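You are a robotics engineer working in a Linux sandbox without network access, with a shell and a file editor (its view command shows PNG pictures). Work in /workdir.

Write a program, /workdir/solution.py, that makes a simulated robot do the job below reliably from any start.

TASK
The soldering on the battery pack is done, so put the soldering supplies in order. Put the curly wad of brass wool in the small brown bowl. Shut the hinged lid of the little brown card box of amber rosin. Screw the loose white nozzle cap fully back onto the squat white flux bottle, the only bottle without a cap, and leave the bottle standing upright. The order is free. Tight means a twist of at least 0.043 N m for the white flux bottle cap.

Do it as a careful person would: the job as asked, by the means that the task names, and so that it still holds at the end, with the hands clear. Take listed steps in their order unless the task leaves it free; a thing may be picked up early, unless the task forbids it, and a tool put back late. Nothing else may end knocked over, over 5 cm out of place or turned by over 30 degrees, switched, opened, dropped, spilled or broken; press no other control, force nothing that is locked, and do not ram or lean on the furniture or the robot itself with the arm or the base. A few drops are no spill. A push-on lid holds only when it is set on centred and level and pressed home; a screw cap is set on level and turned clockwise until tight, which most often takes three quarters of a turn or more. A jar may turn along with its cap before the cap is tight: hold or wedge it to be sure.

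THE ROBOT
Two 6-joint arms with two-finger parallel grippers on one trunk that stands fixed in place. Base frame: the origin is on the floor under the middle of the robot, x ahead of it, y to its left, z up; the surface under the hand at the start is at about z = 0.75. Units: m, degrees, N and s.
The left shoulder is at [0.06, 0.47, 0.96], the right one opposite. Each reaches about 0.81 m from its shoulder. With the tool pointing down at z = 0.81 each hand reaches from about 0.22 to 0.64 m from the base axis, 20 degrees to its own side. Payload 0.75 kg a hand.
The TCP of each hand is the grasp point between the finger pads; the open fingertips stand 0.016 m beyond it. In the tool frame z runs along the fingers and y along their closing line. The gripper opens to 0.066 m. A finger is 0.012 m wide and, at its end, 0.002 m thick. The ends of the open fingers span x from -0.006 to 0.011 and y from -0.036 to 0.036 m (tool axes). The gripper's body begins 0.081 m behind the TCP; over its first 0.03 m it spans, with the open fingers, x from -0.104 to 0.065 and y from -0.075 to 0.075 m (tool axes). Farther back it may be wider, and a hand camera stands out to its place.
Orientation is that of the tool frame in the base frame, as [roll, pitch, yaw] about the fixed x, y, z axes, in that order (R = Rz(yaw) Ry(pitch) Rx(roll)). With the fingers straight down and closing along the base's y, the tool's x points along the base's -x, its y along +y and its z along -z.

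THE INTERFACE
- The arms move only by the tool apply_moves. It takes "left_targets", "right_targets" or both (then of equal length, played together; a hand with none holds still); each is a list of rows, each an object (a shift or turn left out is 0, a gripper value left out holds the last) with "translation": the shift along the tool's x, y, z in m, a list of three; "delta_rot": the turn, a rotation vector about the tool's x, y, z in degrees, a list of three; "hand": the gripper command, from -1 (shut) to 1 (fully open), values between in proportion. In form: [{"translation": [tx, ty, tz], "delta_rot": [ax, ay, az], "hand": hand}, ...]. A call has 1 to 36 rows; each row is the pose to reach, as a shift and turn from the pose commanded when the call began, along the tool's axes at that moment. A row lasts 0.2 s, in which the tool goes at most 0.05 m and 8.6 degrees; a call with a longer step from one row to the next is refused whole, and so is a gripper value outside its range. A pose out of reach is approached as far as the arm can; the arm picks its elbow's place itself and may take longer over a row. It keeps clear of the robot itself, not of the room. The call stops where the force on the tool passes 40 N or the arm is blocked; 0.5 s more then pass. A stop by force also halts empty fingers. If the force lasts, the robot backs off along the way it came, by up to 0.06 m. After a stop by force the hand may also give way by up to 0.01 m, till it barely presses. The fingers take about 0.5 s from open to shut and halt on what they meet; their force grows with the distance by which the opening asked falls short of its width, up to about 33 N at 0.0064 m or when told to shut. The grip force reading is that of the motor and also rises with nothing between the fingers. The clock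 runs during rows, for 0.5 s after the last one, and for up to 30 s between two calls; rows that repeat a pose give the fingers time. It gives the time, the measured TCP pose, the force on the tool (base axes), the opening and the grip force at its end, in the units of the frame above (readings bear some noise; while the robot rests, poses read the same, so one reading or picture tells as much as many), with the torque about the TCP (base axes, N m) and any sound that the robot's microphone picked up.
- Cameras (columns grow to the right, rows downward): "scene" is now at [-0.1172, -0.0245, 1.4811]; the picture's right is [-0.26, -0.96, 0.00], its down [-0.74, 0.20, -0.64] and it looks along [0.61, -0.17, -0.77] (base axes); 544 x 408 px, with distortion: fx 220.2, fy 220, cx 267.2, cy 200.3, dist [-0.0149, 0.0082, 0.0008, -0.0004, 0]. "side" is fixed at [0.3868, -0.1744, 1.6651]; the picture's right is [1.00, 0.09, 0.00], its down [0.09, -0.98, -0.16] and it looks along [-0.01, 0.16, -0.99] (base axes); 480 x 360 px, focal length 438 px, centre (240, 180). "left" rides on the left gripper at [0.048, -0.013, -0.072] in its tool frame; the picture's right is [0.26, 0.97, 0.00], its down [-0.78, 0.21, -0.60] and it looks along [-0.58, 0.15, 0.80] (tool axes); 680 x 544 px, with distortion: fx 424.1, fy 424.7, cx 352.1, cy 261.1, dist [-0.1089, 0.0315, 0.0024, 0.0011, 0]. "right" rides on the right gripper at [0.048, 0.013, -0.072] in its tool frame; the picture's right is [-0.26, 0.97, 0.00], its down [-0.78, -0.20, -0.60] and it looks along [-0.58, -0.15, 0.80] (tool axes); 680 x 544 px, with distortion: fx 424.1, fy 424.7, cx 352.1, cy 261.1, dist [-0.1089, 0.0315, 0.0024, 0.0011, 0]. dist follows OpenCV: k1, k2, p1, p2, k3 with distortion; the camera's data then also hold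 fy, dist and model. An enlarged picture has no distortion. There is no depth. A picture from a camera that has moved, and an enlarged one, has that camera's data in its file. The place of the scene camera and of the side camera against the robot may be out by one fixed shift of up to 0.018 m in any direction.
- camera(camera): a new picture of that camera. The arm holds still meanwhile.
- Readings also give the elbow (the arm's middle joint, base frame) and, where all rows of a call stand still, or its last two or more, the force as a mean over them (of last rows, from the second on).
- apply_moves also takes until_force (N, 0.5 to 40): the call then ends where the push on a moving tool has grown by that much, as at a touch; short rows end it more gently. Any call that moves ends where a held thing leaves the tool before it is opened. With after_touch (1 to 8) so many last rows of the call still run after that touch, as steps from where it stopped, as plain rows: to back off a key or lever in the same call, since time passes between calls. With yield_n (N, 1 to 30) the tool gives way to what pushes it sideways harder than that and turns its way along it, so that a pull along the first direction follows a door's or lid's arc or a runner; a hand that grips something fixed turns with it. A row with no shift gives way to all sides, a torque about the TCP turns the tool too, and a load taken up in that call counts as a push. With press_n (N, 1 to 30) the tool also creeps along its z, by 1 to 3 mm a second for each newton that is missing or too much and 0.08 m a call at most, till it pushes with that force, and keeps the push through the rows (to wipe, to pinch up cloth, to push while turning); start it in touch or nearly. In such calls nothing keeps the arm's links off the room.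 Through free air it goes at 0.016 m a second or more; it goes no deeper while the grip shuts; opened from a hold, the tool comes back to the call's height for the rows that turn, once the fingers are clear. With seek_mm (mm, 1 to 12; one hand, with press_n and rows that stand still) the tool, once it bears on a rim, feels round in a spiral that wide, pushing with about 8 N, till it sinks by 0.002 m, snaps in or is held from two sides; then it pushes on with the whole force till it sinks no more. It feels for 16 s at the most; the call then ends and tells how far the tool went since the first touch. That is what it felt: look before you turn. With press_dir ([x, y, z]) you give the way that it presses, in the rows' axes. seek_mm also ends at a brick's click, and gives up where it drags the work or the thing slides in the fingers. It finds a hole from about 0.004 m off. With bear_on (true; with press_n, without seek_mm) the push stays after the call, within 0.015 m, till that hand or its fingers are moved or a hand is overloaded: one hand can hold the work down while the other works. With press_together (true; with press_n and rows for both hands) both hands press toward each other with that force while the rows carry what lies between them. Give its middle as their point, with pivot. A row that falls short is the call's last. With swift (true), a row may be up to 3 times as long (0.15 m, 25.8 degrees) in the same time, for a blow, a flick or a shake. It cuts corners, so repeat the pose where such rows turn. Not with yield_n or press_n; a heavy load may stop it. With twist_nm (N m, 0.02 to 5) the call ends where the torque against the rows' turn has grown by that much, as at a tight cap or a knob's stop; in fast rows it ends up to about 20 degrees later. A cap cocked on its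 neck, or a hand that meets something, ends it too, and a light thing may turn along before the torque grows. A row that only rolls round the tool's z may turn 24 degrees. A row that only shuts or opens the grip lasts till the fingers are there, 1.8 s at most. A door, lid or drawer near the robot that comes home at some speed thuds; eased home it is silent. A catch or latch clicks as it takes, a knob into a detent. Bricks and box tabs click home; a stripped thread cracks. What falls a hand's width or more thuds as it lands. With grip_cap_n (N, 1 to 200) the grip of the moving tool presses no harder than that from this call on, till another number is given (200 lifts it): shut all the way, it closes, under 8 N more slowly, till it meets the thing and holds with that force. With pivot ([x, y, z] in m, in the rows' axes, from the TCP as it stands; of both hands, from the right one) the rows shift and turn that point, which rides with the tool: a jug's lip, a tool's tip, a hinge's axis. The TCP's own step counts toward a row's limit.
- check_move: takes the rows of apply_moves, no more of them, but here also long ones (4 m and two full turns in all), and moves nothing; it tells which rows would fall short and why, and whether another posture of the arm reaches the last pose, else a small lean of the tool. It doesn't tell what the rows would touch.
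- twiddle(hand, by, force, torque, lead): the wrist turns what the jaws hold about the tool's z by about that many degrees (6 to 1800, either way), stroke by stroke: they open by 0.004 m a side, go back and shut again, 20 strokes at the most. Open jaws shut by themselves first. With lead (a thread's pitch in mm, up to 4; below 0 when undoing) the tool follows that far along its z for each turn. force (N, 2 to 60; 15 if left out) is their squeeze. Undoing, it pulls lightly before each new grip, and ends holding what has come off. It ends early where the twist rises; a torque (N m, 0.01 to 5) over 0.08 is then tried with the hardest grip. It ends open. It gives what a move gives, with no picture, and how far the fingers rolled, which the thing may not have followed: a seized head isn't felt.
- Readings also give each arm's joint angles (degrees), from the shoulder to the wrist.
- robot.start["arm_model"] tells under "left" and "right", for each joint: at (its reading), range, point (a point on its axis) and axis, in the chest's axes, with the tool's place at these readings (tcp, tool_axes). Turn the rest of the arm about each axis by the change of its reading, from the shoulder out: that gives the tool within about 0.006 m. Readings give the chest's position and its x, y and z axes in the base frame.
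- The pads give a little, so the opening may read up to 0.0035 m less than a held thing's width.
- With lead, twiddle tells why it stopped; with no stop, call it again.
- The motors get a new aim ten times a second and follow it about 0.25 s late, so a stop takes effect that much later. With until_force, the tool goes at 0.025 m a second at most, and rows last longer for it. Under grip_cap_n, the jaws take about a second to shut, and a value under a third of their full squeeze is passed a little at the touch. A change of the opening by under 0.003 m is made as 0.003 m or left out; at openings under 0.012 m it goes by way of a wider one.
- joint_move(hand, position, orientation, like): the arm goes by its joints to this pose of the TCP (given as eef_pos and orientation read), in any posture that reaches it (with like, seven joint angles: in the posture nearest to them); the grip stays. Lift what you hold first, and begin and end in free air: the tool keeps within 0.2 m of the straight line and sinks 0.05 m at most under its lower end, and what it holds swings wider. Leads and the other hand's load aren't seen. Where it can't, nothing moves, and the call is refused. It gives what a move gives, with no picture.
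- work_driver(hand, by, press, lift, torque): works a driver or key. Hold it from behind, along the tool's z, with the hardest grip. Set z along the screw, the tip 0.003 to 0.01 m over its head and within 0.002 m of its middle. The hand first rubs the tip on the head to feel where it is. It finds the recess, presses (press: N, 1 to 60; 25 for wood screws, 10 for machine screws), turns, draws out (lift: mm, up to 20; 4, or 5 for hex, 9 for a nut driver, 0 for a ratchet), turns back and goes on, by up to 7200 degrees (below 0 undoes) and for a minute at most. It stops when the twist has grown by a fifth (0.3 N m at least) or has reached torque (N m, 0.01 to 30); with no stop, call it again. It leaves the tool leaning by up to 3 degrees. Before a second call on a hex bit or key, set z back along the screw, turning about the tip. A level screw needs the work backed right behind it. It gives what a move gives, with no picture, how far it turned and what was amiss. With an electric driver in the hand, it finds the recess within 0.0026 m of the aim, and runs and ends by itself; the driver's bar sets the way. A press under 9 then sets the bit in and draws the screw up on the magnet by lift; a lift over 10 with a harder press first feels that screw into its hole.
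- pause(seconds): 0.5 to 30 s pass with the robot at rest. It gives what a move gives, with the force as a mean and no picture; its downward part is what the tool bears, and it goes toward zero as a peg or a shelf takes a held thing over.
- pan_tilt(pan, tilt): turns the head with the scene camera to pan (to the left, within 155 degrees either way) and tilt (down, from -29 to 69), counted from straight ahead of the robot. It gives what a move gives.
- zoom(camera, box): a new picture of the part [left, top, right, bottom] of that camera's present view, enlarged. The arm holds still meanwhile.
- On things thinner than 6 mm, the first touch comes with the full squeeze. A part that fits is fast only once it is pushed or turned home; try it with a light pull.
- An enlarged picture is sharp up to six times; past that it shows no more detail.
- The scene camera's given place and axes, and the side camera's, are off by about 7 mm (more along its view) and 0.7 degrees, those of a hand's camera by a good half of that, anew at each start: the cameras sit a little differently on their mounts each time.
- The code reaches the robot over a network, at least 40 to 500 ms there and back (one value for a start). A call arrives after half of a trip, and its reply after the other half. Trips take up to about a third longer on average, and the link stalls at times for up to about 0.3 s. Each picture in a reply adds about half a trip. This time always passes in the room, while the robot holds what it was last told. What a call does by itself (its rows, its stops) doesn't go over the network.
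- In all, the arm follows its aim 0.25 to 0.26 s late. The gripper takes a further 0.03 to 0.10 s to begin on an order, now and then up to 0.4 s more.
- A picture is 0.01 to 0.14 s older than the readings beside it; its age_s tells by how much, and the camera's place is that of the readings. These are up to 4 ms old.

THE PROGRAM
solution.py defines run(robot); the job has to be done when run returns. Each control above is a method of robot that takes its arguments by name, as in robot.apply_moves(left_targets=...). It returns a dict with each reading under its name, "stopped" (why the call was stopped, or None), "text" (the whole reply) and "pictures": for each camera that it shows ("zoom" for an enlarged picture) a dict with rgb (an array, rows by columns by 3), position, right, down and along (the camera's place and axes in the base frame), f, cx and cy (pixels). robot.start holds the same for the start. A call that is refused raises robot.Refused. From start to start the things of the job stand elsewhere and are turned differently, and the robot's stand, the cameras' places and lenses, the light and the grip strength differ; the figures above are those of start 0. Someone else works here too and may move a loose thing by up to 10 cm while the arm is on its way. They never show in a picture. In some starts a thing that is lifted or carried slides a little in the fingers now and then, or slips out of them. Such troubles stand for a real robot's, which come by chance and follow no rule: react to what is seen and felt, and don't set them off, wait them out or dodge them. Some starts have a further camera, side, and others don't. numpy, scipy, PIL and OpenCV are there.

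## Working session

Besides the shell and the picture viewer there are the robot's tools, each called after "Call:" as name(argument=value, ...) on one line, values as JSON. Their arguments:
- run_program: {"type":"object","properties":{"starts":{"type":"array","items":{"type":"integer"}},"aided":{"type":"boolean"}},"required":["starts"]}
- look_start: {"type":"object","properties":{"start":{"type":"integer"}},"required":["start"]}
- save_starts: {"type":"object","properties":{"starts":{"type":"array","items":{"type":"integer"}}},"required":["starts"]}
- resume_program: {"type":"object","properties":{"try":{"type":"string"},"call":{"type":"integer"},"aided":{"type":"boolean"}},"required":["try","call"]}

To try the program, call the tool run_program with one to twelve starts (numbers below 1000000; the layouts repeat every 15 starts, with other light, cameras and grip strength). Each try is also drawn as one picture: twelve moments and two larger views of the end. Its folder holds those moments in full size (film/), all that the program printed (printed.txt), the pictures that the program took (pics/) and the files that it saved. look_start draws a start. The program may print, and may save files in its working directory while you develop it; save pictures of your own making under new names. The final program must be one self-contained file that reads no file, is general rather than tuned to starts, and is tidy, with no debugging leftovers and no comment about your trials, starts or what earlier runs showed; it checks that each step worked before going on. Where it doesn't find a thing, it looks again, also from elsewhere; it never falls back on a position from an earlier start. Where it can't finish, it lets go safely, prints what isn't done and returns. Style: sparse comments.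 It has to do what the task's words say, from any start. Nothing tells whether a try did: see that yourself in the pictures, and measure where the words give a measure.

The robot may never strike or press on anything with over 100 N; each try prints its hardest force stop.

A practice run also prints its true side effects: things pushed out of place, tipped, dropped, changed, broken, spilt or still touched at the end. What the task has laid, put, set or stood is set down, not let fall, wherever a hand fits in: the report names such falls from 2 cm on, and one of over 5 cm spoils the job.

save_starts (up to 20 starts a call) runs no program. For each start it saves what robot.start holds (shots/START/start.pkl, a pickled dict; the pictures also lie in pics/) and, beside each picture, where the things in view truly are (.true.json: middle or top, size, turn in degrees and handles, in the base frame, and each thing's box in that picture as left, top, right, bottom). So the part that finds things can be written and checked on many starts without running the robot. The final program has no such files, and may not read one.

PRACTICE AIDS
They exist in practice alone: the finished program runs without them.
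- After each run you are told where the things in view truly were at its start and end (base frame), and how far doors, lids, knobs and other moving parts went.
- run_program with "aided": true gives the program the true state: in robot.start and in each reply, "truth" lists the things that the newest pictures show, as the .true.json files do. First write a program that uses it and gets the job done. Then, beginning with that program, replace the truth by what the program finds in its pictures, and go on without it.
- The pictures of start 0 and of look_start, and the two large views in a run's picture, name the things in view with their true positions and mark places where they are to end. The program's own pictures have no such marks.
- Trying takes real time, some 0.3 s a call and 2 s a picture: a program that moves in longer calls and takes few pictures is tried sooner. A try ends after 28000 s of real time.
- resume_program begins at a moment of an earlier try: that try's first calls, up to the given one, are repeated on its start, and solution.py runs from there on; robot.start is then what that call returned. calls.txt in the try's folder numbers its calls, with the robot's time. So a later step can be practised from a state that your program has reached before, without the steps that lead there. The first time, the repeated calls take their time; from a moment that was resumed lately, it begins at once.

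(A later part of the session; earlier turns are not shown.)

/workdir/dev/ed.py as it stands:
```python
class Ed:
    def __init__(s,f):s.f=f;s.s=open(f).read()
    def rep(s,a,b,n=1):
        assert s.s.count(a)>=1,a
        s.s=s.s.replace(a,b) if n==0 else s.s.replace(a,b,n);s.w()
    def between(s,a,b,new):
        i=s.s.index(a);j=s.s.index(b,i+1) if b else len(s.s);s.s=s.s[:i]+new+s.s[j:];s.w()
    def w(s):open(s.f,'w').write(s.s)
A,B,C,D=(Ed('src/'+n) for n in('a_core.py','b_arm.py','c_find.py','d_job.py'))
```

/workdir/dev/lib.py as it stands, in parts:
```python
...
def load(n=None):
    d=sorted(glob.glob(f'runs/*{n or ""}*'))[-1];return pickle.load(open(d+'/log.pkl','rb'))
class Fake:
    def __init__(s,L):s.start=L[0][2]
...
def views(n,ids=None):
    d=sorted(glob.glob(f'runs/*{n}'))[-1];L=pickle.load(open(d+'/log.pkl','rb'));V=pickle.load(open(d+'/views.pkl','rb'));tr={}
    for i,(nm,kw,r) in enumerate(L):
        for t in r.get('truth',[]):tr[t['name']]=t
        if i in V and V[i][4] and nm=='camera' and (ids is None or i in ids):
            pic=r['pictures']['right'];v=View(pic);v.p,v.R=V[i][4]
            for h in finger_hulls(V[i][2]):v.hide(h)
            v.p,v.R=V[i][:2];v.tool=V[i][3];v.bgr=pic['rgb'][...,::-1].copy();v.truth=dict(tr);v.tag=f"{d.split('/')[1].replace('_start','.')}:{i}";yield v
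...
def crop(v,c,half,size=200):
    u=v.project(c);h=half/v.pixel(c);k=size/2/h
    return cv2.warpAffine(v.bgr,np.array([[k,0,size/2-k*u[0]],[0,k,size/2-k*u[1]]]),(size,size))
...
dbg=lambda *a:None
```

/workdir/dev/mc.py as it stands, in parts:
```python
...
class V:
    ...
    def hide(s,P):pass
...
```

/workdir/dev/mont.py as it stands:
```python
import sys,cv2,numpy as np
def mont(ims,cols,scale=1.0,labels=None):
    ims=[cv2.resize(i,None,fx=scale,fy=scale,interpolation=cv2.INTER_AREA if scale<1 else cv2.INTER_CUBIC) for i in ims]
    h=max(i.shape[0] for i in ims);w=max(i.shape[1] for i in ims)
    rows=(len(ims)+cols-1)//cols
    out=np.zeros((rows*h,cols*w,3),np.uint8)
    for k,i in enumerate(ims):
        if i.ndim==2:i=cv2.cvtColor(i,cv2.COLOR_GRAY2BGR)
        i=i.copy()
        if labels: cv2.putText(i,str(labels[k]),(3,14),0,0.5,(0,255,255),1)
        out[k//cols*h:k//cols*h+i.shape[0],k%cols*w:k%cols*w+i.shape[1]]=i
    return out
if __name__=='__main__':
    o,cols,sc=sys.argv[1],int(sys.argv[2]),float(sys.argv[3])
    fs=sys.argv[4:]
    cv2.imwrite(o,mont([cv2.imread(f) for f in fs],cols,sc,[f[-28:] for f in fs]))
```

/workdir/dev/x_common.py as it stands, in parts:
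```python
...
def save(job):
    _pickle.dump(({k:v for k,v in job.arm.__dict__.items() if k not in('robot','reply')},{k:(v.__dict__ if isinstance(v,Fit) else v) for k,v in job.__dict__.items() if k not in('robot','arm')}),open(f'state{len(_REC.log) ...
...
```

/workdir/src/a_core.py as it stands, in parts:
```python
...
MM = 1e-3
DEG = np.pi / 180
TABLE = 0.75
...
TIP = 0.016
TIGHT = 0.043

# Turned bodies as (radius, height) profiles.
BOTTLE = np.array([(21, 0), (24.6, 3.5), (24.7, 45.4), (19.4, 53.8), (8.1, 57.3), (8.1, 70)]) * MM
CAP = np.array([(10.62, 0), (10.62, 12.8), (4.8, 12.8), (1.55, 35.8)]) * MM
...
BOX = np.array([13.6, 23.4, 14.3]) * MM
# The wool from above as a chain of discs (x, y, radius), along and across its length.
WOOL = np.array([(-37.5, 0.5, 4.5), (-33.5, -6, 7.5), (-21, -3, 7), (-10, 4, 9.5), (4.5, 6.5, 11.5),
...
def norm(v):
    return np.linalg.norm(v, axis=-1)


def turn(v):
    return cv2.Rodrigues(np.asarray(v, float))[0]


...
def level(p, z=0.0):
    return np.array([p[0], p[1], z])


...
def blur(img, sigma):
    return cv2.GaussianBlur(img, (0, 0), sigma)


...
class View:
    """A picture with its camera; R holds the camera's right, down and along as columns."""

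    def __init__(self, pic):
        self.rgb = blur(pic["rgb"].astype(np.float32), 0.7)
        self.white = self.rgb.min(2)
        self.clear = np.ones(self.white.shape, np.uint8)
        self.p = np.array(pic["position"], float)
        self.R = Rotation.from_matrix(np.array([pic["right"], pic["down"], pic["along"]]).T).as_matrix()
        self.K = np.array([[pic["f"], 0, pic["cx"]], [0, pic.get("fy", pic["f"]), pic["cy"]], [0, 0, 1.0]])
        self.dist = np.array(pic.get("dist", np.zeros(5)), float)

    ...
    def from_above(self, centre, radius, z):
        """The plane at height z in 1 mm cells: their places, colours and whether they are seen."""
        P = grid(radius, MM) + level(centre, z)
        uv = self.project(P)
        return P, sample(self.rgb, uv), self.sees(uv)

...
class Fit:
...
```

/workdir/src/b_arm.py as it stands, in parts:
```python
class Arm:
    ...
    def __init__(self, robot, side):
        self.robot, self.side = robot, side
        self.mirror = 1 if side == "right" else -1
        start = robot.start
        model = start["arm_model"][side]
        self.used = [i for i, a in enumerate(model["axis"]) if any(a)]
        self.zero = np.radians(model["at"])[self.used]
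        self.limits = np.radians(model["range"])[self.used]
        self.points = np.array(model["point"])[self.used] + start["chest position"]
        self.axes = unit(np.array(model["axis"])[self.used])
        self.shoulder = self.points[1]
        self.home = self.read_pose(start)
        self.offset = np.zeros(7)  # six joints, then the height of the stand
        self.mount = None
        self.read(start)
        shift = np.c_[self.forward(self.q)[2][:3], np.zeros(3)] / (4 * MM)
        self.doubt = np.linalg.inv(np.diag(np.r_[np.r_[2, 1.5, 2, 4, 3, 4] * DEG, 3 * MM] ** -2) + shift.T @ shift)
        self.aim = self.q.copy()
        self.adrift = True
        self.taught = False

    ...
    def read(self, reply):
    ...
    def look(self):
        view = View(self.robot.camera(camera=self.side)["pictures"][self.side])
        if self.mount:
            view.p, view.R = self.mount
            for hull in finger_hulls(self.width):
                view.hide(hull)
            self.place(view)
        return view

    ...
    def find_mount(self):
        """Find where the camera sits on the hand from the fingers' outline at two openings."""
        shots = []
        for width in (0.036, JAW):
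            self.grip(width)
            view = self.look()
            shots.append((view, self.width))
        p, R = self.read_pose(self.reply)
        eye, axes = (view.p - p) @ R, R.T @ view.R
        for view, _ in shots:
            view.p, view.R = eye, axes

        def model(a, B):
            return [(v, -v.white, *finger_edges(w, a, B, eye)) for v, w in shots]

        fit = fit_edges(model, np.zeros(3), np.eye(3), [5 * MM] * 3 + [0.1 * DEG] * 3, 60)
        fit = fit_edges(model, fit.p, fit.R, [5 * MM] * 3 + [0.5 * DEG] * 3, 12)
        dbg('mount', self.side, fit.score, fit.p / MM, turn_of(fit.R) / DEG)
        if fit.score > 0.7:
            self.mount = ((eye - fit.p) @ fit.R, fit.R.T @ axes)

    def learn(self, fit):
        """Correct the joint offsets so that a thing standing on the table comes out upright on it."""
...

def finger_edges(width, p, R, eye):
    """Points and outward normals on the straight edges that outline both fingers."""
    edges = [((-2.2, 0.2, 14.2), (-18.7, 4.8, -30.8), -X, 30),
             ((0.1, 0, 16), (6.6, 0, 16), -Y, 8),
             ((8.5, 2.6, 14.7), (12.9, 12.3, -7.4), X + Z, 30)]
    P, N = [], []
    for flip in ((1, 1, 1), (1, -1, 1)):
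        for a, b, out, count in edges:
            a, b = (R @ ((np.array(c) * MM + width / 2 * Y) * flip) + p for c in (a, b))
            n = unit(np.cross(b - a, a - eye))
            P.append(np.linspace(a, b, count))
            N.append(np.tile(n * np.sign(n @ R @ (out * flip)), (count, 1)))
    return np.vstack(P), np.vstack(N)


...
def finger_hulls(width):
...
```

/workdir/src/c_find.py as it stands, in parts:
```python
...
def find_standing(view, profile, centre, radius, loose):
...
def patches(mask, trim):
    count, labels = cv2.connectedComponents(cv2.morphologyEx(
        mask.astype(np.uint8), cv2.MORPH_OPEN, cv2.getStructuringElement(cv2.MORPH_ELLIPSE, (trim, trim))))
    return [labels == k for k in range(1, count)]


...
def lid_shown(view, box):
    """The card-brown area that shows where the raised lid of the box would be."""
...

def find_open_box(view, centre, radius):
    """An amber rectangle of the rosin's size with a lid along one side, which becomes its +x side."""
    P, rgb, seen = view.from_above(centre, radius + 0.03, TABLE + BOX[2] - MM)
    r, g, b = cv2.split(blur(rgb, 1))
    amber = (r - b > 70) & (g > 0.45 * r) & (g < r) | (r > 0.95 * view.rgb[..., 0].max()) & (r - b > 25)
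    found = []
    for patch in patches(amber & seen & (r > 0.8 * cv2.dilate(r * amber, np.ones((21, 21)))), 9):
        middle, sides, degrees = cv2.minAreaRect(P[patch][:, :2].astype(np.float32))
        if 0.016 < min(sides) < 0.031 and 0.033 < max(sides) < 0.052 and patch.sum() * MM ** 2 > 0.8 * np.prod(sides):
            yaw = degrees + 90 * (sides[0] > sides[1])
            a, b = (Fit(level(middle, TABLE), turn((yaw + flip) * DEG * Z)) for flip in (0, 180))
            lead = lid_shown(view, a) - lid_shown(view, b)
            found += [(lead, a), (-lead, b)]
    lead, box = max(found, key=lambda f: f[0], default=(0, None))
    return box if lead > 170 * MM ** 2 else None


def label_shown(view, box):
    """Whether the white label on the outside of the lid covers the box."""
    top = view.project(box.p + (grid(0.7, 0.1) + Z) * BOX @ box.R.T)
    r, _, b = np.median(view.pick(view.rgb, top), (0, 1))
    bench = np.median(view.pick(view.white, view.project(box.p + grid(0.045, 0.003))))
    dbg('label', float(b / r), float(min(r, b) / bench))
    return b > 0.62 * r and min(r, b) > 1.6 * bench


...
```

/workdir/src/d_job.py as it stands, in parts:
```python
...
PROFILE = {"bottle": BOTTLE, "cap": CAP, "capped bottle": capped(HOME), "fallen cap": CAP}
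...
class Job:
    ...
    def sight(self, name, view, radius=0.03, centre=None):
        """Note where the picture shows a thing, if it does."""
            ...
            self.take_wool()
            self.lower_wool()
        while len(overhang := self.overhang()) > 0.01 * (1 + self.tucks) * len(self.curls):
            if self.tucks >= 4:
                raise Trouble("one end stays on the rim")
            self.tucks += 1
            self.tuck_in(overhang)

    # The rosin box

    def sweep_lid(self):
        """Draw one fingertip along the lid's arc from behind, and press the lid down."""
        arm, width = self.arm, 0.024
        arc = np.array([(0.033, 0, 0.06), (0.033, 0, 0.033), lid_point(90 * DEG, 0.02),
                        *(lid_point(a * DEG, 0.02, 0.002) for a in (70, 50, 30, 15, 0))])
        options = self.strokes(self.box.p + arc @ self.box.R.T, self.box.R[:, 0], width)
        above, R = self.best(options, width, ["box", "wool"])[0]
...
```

View /workdir/view/a.png

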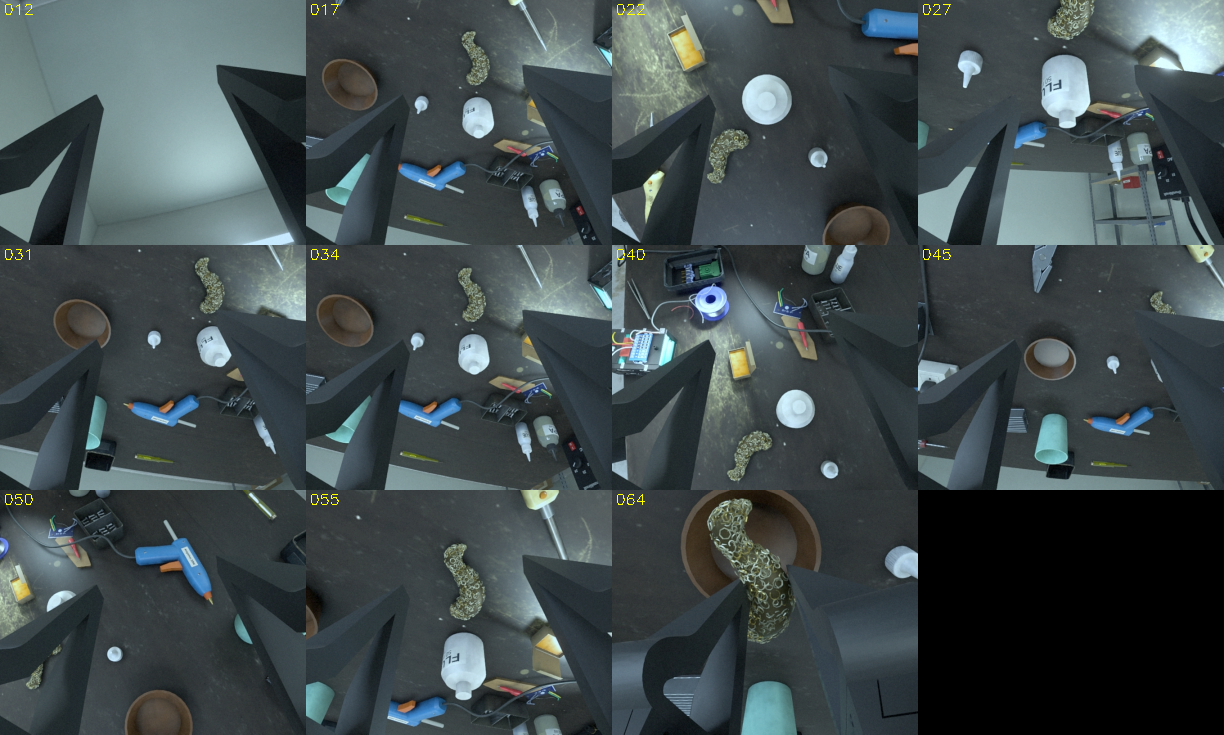

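Call:
save_starts(starts=[267])

```text
shots/267: start.pkl, pics/000_scene.true.json, pics/000_right.true.json, pics/000_left.true.json, pics/000_side.true.json
```

```bash
cd /workdir && cat > /tmp/w1.py <<'E'
import glob,cv2,numpy as np,os
np.set_printoptions(precision=2,suppress=True,linewidth=200)
rows=[];seen=set()
for d in sorted(glob.glob('runs/0[2-4]*')):
    s=d.split('start')[1]
    fs=sorted(glob.glob(d+'/pics/*right.png'),key=lambda f:int(os.path.basename(f).split('_')[0]))[1:]
    if len(fs)<8 or s in seen or int(os.path.basename(fs[0])[:3])>12:continue
    seen.add(s)
    L=lambda f:cv2.GaussianBlur(cv2.imread(f)[...,::-1].astype(np.float32),(0,0),2)
    w=L(fs[1]);wall=np.median(w[20:400,280:430].reshape(-1,3),0)
    b=L(fs[3]);bench=np.median(b[:,270:440].reshape(-1,3),0);c=b[150:290,280:410].reshape(-1,3);white=np.median(c[c.min(1)>np.percentile(c.min(1),75)],0)
    rows.append([int(s),*np.r_[[[v[1],v[0]/v[1],v[2]/v[1]] for v in(wall,bench,white)]].ravel()])
A=np.array(rows);A=A[A[:,2].argsort()];np.save('/tmp/wb.npy',A)
print(len(A));print(A[:6]);print(A[-5:]);print(A[A[:,3].argsort()][[0,1,2,-3,-2,-1]]);print(np.median(A,0),A.std(0))
for k in(2,3):
    print('bench/wall',(A[:,k+3]/A[:,k]).std(),'white/wall',(A[:,k+6]/A[:,k]).std(),'bench/white',(A[:,k+3]/A[:,k+6]).std())
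E
python3 /tmp/w1.py
```

```text
137
[[267.   131.42   0.79   1.02  48.36   0.84   1.08 216.62   0.83   1.08]
 [129.   164.34   0.91   0.99  49.55   0.99   1.04 213.87   0.95   1.03]
 [236.   173.25   0.93   0.95  58.63   1.03   0.97  64.02   1.02   0.95]
 [233.   138.09   0.93   0.9   43.77   1.02   0.94 208.34   0.97   0.97]
 [237.   129.15   0.93   0.93  45.05   1.01   0.99 205.45   0.97   0.99]
 [243.   159.9    0.94   0.97  48.2    1.05   1.   223.06   0.98   1.02]]
[[223.   126.36   1.05   0.9   37.6    1.2    0.91 178.77   1.09   0.96]
 [218.   132.2    1.07   0.85  41.42   1.2    0.86 205.09   1.1    0.9 ]
 [146.   139.28   1.09   0.89  41.34   1.22   0.91 196.22   1.12   0.95]
 [215.   154.38   1.09   0.85  49.12   1.21   0.87 206.48   1.12   0.91]
 [175.   149.23   1.14   0.85  33.38   1.33   0.83 185.86   1.18   0.9 ]]
[[215.   154.38   1.09   0.85  49.12   1.21   0.87 206.48   1.12   0.91]
 [218.   132.2    1.07   0.85  41.42   1.2    0.86 205.09   1.1    0.9 ]
 [175.   149.23   1.14   0.85  33.38   1.33   0.83 185.86   1.18   0.9 ]
 [268.   173.18   0.96   0.98  50.94   1.05   1.03 239.41   0.98   1.04]
 [129.   164.34   0.91   0.99  49.55   0.99   1.04 213.87   0.95   1.03]
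 [267.   131.42   0.79   1.02  48.36   0.84   1.08 216.62   0.83   1.08]]
[203.   138.09   0.99   0.92  41.69   1.11   0.95 200.09   1.03   0.98] [62.14 18.55  0.04  0.03  8.71  0.05  0.04 42.7   0.04  0.03]
bench/wall 0.01808870556961722 white/wall 0.021440365134252532 bench/white 0.023723975176380762
bench/wall 0.014052817873529161 white/wall 0.01666337487112406 bench/white 0.018342422084225606
```

```bash
cd /workdir && cat > /tmp/w2.py <<'E'
import glob,cv2,numpy as np,os
np.set_printoptions(precision=2,suppress=True,linewidth=200)
rows=[];seen=set()
for d in sorted(glob.glob('runs/0[2-4]*')):
    s=d.split('start')[1]
    fs=sorted(glob.glob(d+'/pics/*right.png'),key=lambda f:int(os.path.basename(f).split('_')[0]))[1:]
    if len(fs)<8 or s in seen or int(os.path.basename(fs[0])[:3])>12:continue
    seen.add(s)
    w=cv2.imread(fs[1]).astype(np.float32)[...,1];p=w[100:300,290:420];noise=(p-cv2.GaussianBlur(p,(0,0),3)).std()
    row=w[400:520,170:300];g=np.diff(row,axis=1);sharp=np.median((row[:,-10:].mean(1)-row.min(1))/g.max(1))
    b=cv2.GaussianBlur(cv2.imread(fs[3]).astype(np.float32),(0,0),2);c=b[150:290,280:410].reshape(-1,3);white=np.median(c[c.min(1)>np.percentile(c.min(1),85)],0)[1]
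    rows.append([int(s),np.median(p),white,np.median(b[:,270:440,1]),noise,sharp,w.mean(),b[...,1].mean()])
A=np.array(rows)
for k,n in enumerate('wall white bench noise edgewidth mean1 mean2'.split(),1):
    o=A[:,k].argsort();print(n,np.percentile(A[:,k],[0,2,10,50,90,98,100]),A[o[[0,1,-2,-1]],0])
E
python3 /tmp/w2.py; ls -d runs/028* runs/030* | wc -l; grep " sight " runs/030_start*/dbg.txt | head -3; grep -n "def sight_wool" -A12 src/d_job.py | head -3
```

```text
wall [112.   117.72 126.6  140.   172.   191.96 211.  ] [ 10. 213. 262. 157.]
white [ 41.49  50.17 171.11 205.03 241.56 254.5  254.8 ] [226.  11. 157. 137.]
bench [23.53 30.83 33.91 41.69 54.39 66.87 73.75] [ 10. 213. 174. 256.]
noise [0.68 0.71 0.77 1.26 2.18 2.54 2.59] [137. 268. 206. 225.]
edgewidth [0.38 0.49 1.01 2.5  4.25 5.07 6.88] [215. 125. 250. 137.]
mean1 [ 78.54  86.59  94.62 104.64 128.46 148.74 157.34] [ 10. 213. 157. 262.]
mean2 [34.72 42.16 46.04 54.99 67.6  84.12 87.46] [213.  10. 256. 262.]
24
runs/030_start147/dbg.txt:[12] sight cap 0.22 [ 539.15 -162.2   750.  ] [ 39.15 -62.2 ] [[0.54, -0.165, 0.768], -90.0, 0]
runs/030_start147/dbg.txt:[12] sight bottle 0.22 [507.19 -71.44 750.  ] [ 7.19 28.56] [[0.512, -0.072, 0.785], -4.0, 0]
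runs/030_start147/dbg.txt:[16] sight bottle 0.06 [506.28 -72.16 750.  ] [-0.91 -0.72] [[0.512, -0.072, 0.785], -4.0, 0]
188:    def sight_wool(self, view, centre, radius):
189-        for floor in (TABLE, TABLE + 0.011):
190-            curls = find_wool(view, centre, radius, floor + 0.008)
```

```bash
cd /workdir && python3 - <<'E'
exec(open('dev/ed.py').read())
A.rep('''    def __init__(self, pic):
        self.rgb = blur(pic["rgb"].astype(np.float32), 0.7)
''','''    def __init__(self, pic, gain=np.ones(3)):
        balanced = np.clip((pic["rgb"] + TOE) * gain, TOE, (255 + TOE) * gain.min()) - TOE
        self.rgb = blur(balanced.astype(np.float32), 0.7)
''')
A.rep('''TIGHT = 0.043
''','''TIGHT = 0.043
TOE = 14.0  # the offset of the sRGB curve; a colour cast scales the values counted from there
WALL = np.array([1.0, 1.0, 0.93])  # the hue of the off-white wall
''')
B.rep('''        self.mount = None
''','''        self.mount = None
        self.gain = np.ones(3)
''')
B.rep('["pictures"][self.side])','["pictures"][self.side], self.gain)')
B.rep('''        """Find where the camera sits on the hand from the fingers' outline at two openings."""''','''        """Find the camera's place from the fingers' outline at two openings, and its colour cast from the wall."""''')
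B.rep('''            self.mount = ((eye - fit.p) @ fit.R, fit.R.T @ axes)
''','''            self.mount = ((eye - fit.p) @ fit.R, fit.R.T @ axes)
            self.gain = white_balance(view)
''')
B.rep('''def finger_edges(''','''def white_balance(view):
    gain = WALL / (np.median(view.rgb[view.white >= np.median(view.white)], 0) + TOE)
    return gain / gain.mean()


def finger_edges(''')
E
cat > dev/stress.py <<'E'
# replay the sightings of aided runs under picture perturbations
import os
os.environ['OMP_NUM_THREADS']=os.environ['OPENBLAS_NUM_THREADS']='1'
exec(open('dev/lib.py').read())
import re,multiprocessing as mp,collections
cv2.setNumThreads(1);T=lambda n:None
def G(*g):return lambda im,rg:(im+14)*np.array(g)-14
PERT={'none':G(1,1,1),'raw':G(1,1,1),'cyanraw':G(.82,1,1.1),'cyan':G(.78,1,1.12),'warm':G(1.2,1,.85),'green':G(.9,1.1,.9),'dark':G(.65,.65,.65),'bright':G(1.4,1.4,1.4),
 'noise':lambda im,rg:im+rg.normal(0,4,im.shape),'blur':lambda im,rg:cv2.GaussianBlur(im,(0,0),1.3),'haze':lambda im,rg:im*.85+25,'pale':lambda im,rg:im*.7+.3*im.mean(2,keepdims=True),'vivid':lambda im,rg:im*1.3-.3*im.mean(2,keepdims=True)}
NAMES=os.environ.get('N','bowl wool box').split()
def one(a):
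    d,key=a;L=pickle.load(open(d+'/log.pkl','rb'));V=pickle.load(open(d+'/views.pkl','rb'));rg=np.random.default_rng(0);out=[]
    def pic(i):
        p=dict(L[i][2]['pictures']['right']);p['rgb']=np.clip(PERT[key](p['rgb'].astype(np.float32),rg)+.5,0,255).astype(np.uint8);return p
    gain=np.ones(3) if 'raw' in key else white_balance(View(pic(sorted(V)[1])))
    def view(i):
        v=View(pic(i),gain);v.p,v.R=V[i][4]
        for h in finger_hulls(V[i][2]):v.hide(h)
        v.p,v.R=V[i][:2];return v
    j=Job.__new__(Job);j.at={};j.box=None;ref={};box=None
    for l in open(d+'/dbg.txt'):
        m=re.match(r'\[(\d+)\] sight ([a-z ]+) ([\d.]+) \[([^\]]*)\] \[([^\]]*)\]',l)
        if m and m[2] in NAMES:
            i,n,r=int(m[1]),m[2],float(m[3]);p=np.array(m[4].split(),float)*MM;c=p-level(np.array(m[5].split(),float)*MM)
            j.at=dict(ref);v=view(i)
            if n in PROFILE:f=find_standing(v,PROFILE[n],c,r,2);ok=bool(f);j.at[n]=f and f.p
            else:ok=j.sight(n,v,r,c)
            e=norm((j.at[n]-p)[:2]) if ok else 0;ref[n]=p
            if n=='box':
                box=Fit(p,np.eye(3))
                if ok and j.box.R[0,0]<.9:e=1
            out.append((n+str(r),'ok' if ok and e<.006 else 'OFF' if ok else 'miss',d[5:]+':'+str(i)))
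        m=re.match(r'\[(\d+)\] SHUT',l)
        if m and 'box' in NAMES:
            v=view(int(m[1]));out.append(('shut','ok' if label_shown(v,box) and not find_open_box(v,box.p,.1) else 'miss',d[5:]+':'+m[1]))
    return out
if __name__=='__main__':
  ds=sorted(glob.glob('runs/028*')+glob.glob('runs/030*'))
  with mp.Pool(2) as P:
    for key in sys.argv[1:]:
        res=sum(P.map(one,[(d,key) for d in ds],1),[]);c=collections.Counter(r[:2] for r in res)
        print(key,' '.join(f"{k}:{c[k,'ok']}/{c[k,'miss']}/{c[k,'OFF']}" for k in sorted({r[0] for r in res})),flush=True)
        if os.environ.get('V'):print([r for r in res if r[1]!='ok'])
E
time python3 dev/stress.py raw none cyanraw cyan warm green dark bright noise blur haze pale vivid
```

```text
raw bowl0.03:48/0/0 bowl0.12:24/0/0 bowl0.22:24/0/0 box0.03:23/0/0 box0.1:24/0/0 box0.22:24/0/0 shut:24/0/0 wool0.03:24/0/0 wool0.04:24/0/0 wool0.22:24/0/0
none bowl0.03:48/0/0 bowl0.12:24/0/0 bowl0.22:24/0/0 box0.03:23/0/0 box0.1:24/0/0 box0.22:23/1/0 shut:24/0/0 wool0.03:24/0/0 wool0.04:24/0/0 wool0.22:24/0/0
cyanraw bowl0.03:26/21/1 bowl0.12:17/7/0 bowl0.22:15/9/0 box0.03:19/4/0 box0.1:19/5/0 box0.22:18/6/0 shut:23/1/0 wool0.03:24/0/0 wool0.04:24/0/0 wool0.22:24/0/0
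cyan bowl0.03:48/0/0 bowl0.12:24/0/0 bowl0.22:24/0/0 box0.03:21/2/0 box0.1:22/2/0 box0.22:23/1/0 shut:24/0/0 wool0.03:24/0/0 wool0.04:24/0/0 wool0.22:24/0/0
warm bowl0.03:48/0/0 bowl0.12:24/0/0 bowl0.22:24/0/0 box0.03:19/4/0 box0.1:21/3/0 box0.22:19/5/0 shut:24/0/0 wool0.03:24/0/0 wool0.04:24/0/0 wool0.22:24/0/0
green bowl0.03:48/0/0 bowl0.12:24/0/0 bowl0.22:24/0/0 box0.03:21/2/0 box0.1:22/2/0 box0.22:22/2/0 shut:24/0/0 wool0.03:24/0/0 wool0.04:24/0/0 wool0.22:24/0/0
dark bowl0.03:48/0/0 bowl0.12:24/0/0 bowl0.22:24/0/0 box0.03:23/0/0 box0.1:24/0/0 box0.22:22/2/0 shut:24/0/0 wool0.03:24/0/0 wool0.04:24/0/0 wool0.22:23/1/0
bright bowl0.03:48/0/0 bowl0.12:24/0/0 bowl0.22:24/0/0 box0.03:18/4/1 box0.1:20/2/2 box0.22:17/4/3 shut:21/3/0 wool0.03:24/0/0 wool0.04:23/0/1 wool0.22:22/2/0
noise bowl0.03:48/0/0 bowl0.12:24/0/0 bowl0.22:24/0/0 box0.03:23/0/0 box0.1:24/0/0 box0.22:22/2/0 shut:24/0/0 wool0.03:24/0/0 wool0.04:24/0/0 wool0.22:23/1/0
blur bowl0.03:48/0/0 bowl0.12:24/0/0 bowl0.22:24/0/0 box0.03:23/0/0 box0.1:24/0/0 box0.22:22/2/0 shut:24/0/0 wool0.03:24/0/0 wool0.04:24/0/0 wool0.22:22/2/0
haze bowl0.03:48/0/0 bowl0.12:24/0/0 bowl0.22:24/0/0 box0.03:23/0/0 box0.1:24/0/0 box0.22:24/0/0 shut:24/0/0 wool0.03:24/0/0 wool0.04:24/0/0 wool0.22:22/2/0
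pale bowl0.03:48/0/0 bowl0.12:24/0/0 bowl0.22:24/0/0 box0.03:22/1/0 box0.1:24/0/0 box0.22:20/4/0 shut:24/0/0 wool0.03:24/0/0 wool0.04:24/0/0 wool0.22:23/0/1
vivid bowl0.03:48/0/0 bowl0.12:24/0/0 bowl0.22:24/0/0 box0.03:23/0/0 box0.1:24/0/0 box0.22:23/1/0 shut:24/0/0 wool0.03:24/0/0 wool0.04:24/0/0 wool0.22:22/2/0
real	2m38.041s
user	4m55.375s
sys	0m10.088s
```

```bash
cd /workdir; cat > /tmp/b1.py <<'E'
__name__='x'
exec(open('dev/stress.py').read())
ims=[]
for key in sys.argv[1:]:
  for d in sorted(glob.glob('runs/028*')+glob.glob('runs/030*')):
    for n,r,tag in one((d,key)):
        if r!='ok':
            i=int(tag.split(':')[1]);L=pickle.load(open(d+'/log.pkl','rb'));V=pickle.load(open(d+'/views.pkl','rb'))
            def pic(i):
                p=dict(L[i][2]['pictures']['right']);p['rgb']=np.clip(PERT[key](p['rgb'].astype(np.float32),np.random)+.5,0,255).astype(np.uint8);return p
            v=View(pic(i),white_balance(View(pic(sorted(V)[1]))));v.p,v.R=V[i][:2];v.bgr=v.rgb[...,::-1].astype(np.uint8).copy()
            c=[t['centre'] for _,_,rp in L for t in rp.get('truth',[]) if t['name']=='rosin box'][0]
            im=crop(v,np.array(c),.05,170);cv2.putText(im,f'{key[:2]} {tag[9:]} {r[0]}',(2,12),0,.42,(0,0,255),1);ims.append(im)
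while len(ims)%7:ims.append(ims[0]*0)
cv2.imwrite('view/a.png',np.vstack([np.hstack(ims[i:i+7]) for i in range(0,len(ims),7)]))
E
N=box python3 /tmp/b1.py bright warm none pale
```

```text
(no output)
```

View /workdir/view/a.png

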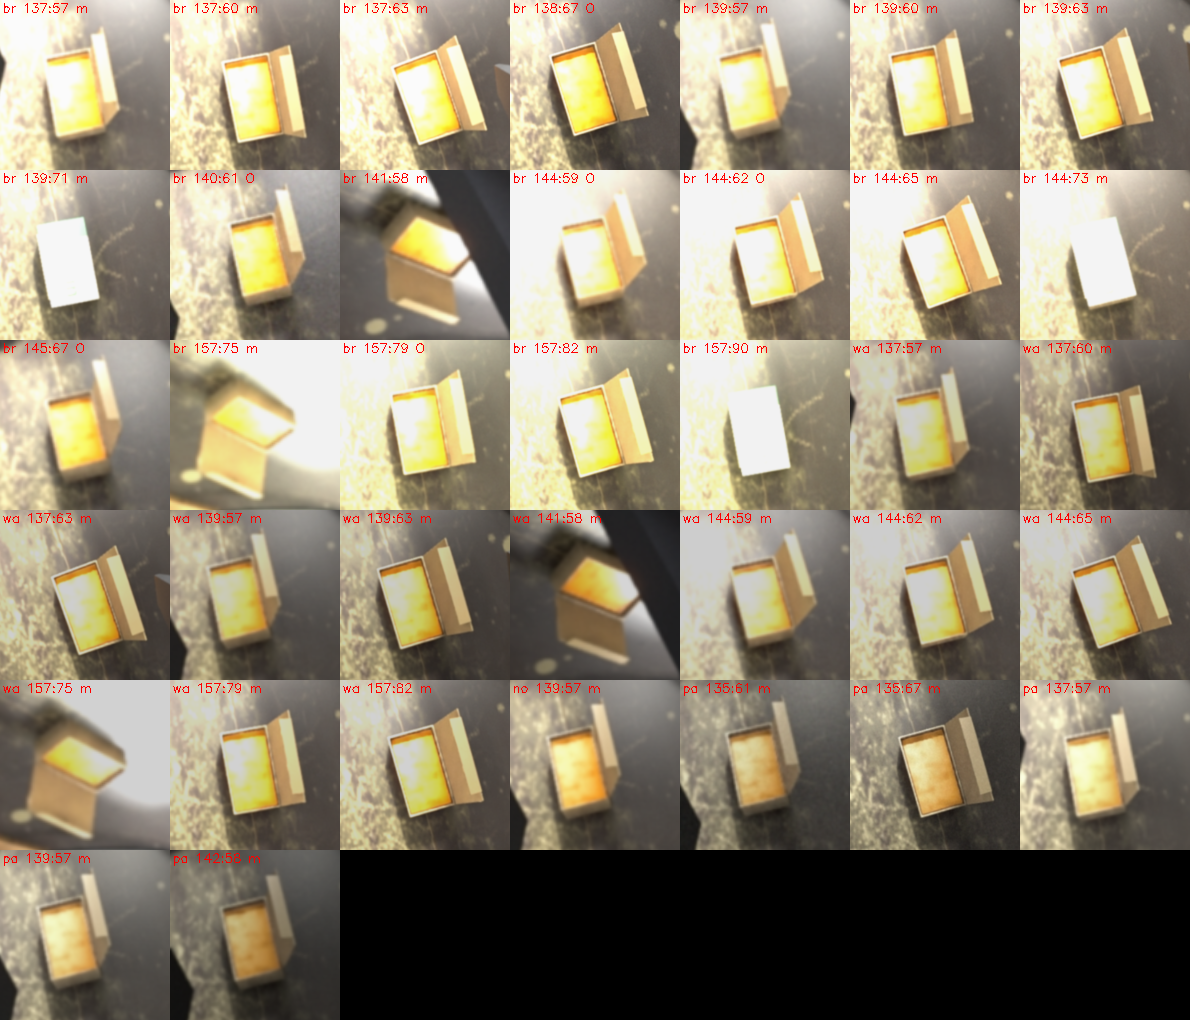

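```bash
cd /workdir && python3 - <<'E'
exec(open('dev/ed.py').read())
A.rep('''        balanced = np.clip((pic["rgb"] + TOE) * gain, TOE, (255 + TOE) * gain.min()) - TOE
        self.rgb = blur(balanced.astype(np.float32), 0.7)
''','''        rgb = (pic["rgb"] + TOE) * gain - TOE
        rgb = np.where(pic["rgb"] > 250, rgb.max(2, keepdims=True), rgb)  # burnt-out highlights stay white
        self.rgb = blur(rgb.clip(0, 255).astype(np.float32), 0.7)
''')
C.between('def find_open_box','def label_shown','''def find_open_box(view, centre, radius):
    """An amber rectangle of the rosin's size with a lid along one side, which becomes its +x side."""
    P, rgb, seen = view.from_above(centre, radius + 0.03, TABLE + BOX[2] - MM)
    r, g, b = cv2.split(blur(rgb, 1))
    found = []
    for deep, pale in ((70, 25), (50, 12), (100, 50), (130, 90)):
        amber = (r - b > deep) & (g > 0.45 * r) & (g < r + 3) | (r > 235) & (r - b > pale)
        for patch in patches(amber & seen & (r > 0.8 * cv2.dilate(r * amber, np.ones((21, 21)))), 9):
            middle, sides, degrees = cv2.minAreaRect(P[patch][:, :2].astype(np.float32))
            misfit = abs(np.sort(sides) - ROSIN).max()
            if misfit < 0.009 and patch.sum() * MM ** 2 > 0.8 * np.prod(sides):
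                yaw = degrees + 90 * (sides[0] > sides[1])
                boxes = [Fit(level(middle, TABLE), turn((yaw + flip) * DEG * Z)) for flip in (0, 180)]
                lids = [lid_shown(view, box) for box in boxes]
                dbg('rosin', deep, np.sort(sides) / MM, np.array(lids) / MM ** 2)
                if np.ptp(lids) > 170 * MM ** 2:
                    found.append((misfit, boxes[np.argmax(lids)]))
    return min(found, key=lambda f: f[0], default=(0, None))[1]


''')
A.rep('''# The wool from above''','''ROSIN = np.array([24, 43]) * MM
# The wool from above''')
E
python3 - <<'E'
s=open('/workdir/dev/stress.py').read()
s=s.replace("'OFF' if ok else 'miss',d[5:]+':'+str(i)))","'OFF' if ok else 'miss',d[5:]+':'+str(i)+':%.0f'%(e/MM)))")
open('/workdir/dev/stress.py','w').write(s)
E
cat > /tmp/b2.py <<'E'
__name__='x'
exec(open('dev/stress.py').read())
S=[]
def dbg(*a):
    if a[0]=='rosin':S.append([a[1],*a[2],*sorted(a[3])])
for d in sorted(glob.glob('runs/028*')+glob.glob('runs/030*')):one((d,'none'))
S=np.array(S)
for t in(50,70,100,130):print(t,(S[:,0]==t).sum(),np.percentile(S[S[:,0]==t][:,1:],[2,50,98],axis=0).T.ravel())
E
N=box python3 /tmp/b2.py; N=box V=1 python3 dev/stress.py none cyan warm bright pale dark | sed "s/_start//g;s/'//g;s/box0//g" | cut -c1-600
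```

```text
50 72 [ 21.    23.    25.58  38.    40.    44.     0.    12.82  70.58 222.13 689.67 945.93]
70 72 [ 21.    23.    25.    38.    40.    44.     0.    12.82  65.77 207.97 692.87 945.93]
100 64 [ 21.    22.    23.98  38.    40.    43.36   0.    11.39  53.85 245.33 689.67 922.22]
130 50 [ 20.98  22.    22.53  37.99  39.    41.     0.    14.77  59.76 291.73 702.72 905.56]
none .03:23/0/0 .1:24/0/0 .22:24/0/0 shut:24/0/0
[]
cyan .03:22/1/0 .1:24/0/0 .22:24/0/0 shut:24/0/0
[(.03, miss, 028139:63:0)]
warm .03:23/0/0 .1:24/0/0 .22:21/3/0 shut:24/0/0
[(.22, miss, 028137:57:0), (.22, miss, 028139:57:0), (.22, miss, 028141:58:0)]
bright .03:19/4/0 .1:20/3/1 .22:17/5/2 shut:22/2/0
[(.22, miss, 028137:57:0), (.1, miss, 028137:60:0), (.03, miss, 028137:63:0), (.22, miss, 028139:57:0), (.1, miss, 028139:60:0), (.03, miss, 028139:63:0), (.22, miss, 028140:61:0), (.22, miss, 028141:58:0), (.22, OFF, 028144:59:1000), (.1, OFF, 028144:62:1000), (.03, miss, 028144:65:0), (shut, miss, 028144:73), (.22, OFF, 028145:67:1000), (.22, miss, 030157:75:0), (.1, miss, 030157:79:0), (.03, miss, 030157:82:0), (shut, miss, 030157:90)]
pale .03:23/0/0 .1:24/0/0 .22:21/3/0 shut:24/0/0
[(.22, miss, 028137:57:0), (.22, miss, 028139:57:0), (.22, miss, 028142:58:0)]
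dark .03:19/4/0 .1:20/4/0 .22:19/5/0 shut:24/0/0
[(.22, miss, 028137:57:0), (.1, miss, 028137:60:0), (.03, miss, 028137:63:0), (.22, miss, 028139:57:0), (.1, miss, 028139:60:0), (.03, miss, 028139:63:0), (.22, miss, 028141:58:0), (.22, miss, 028144:59:0), (.1, miss, 028144:62:0), (.03, miss, 028144:65:0), (.22, miss, 030157:75:0), (.1, miss, 030157:79:0), (.03, miss, 030157:82:0)]
```

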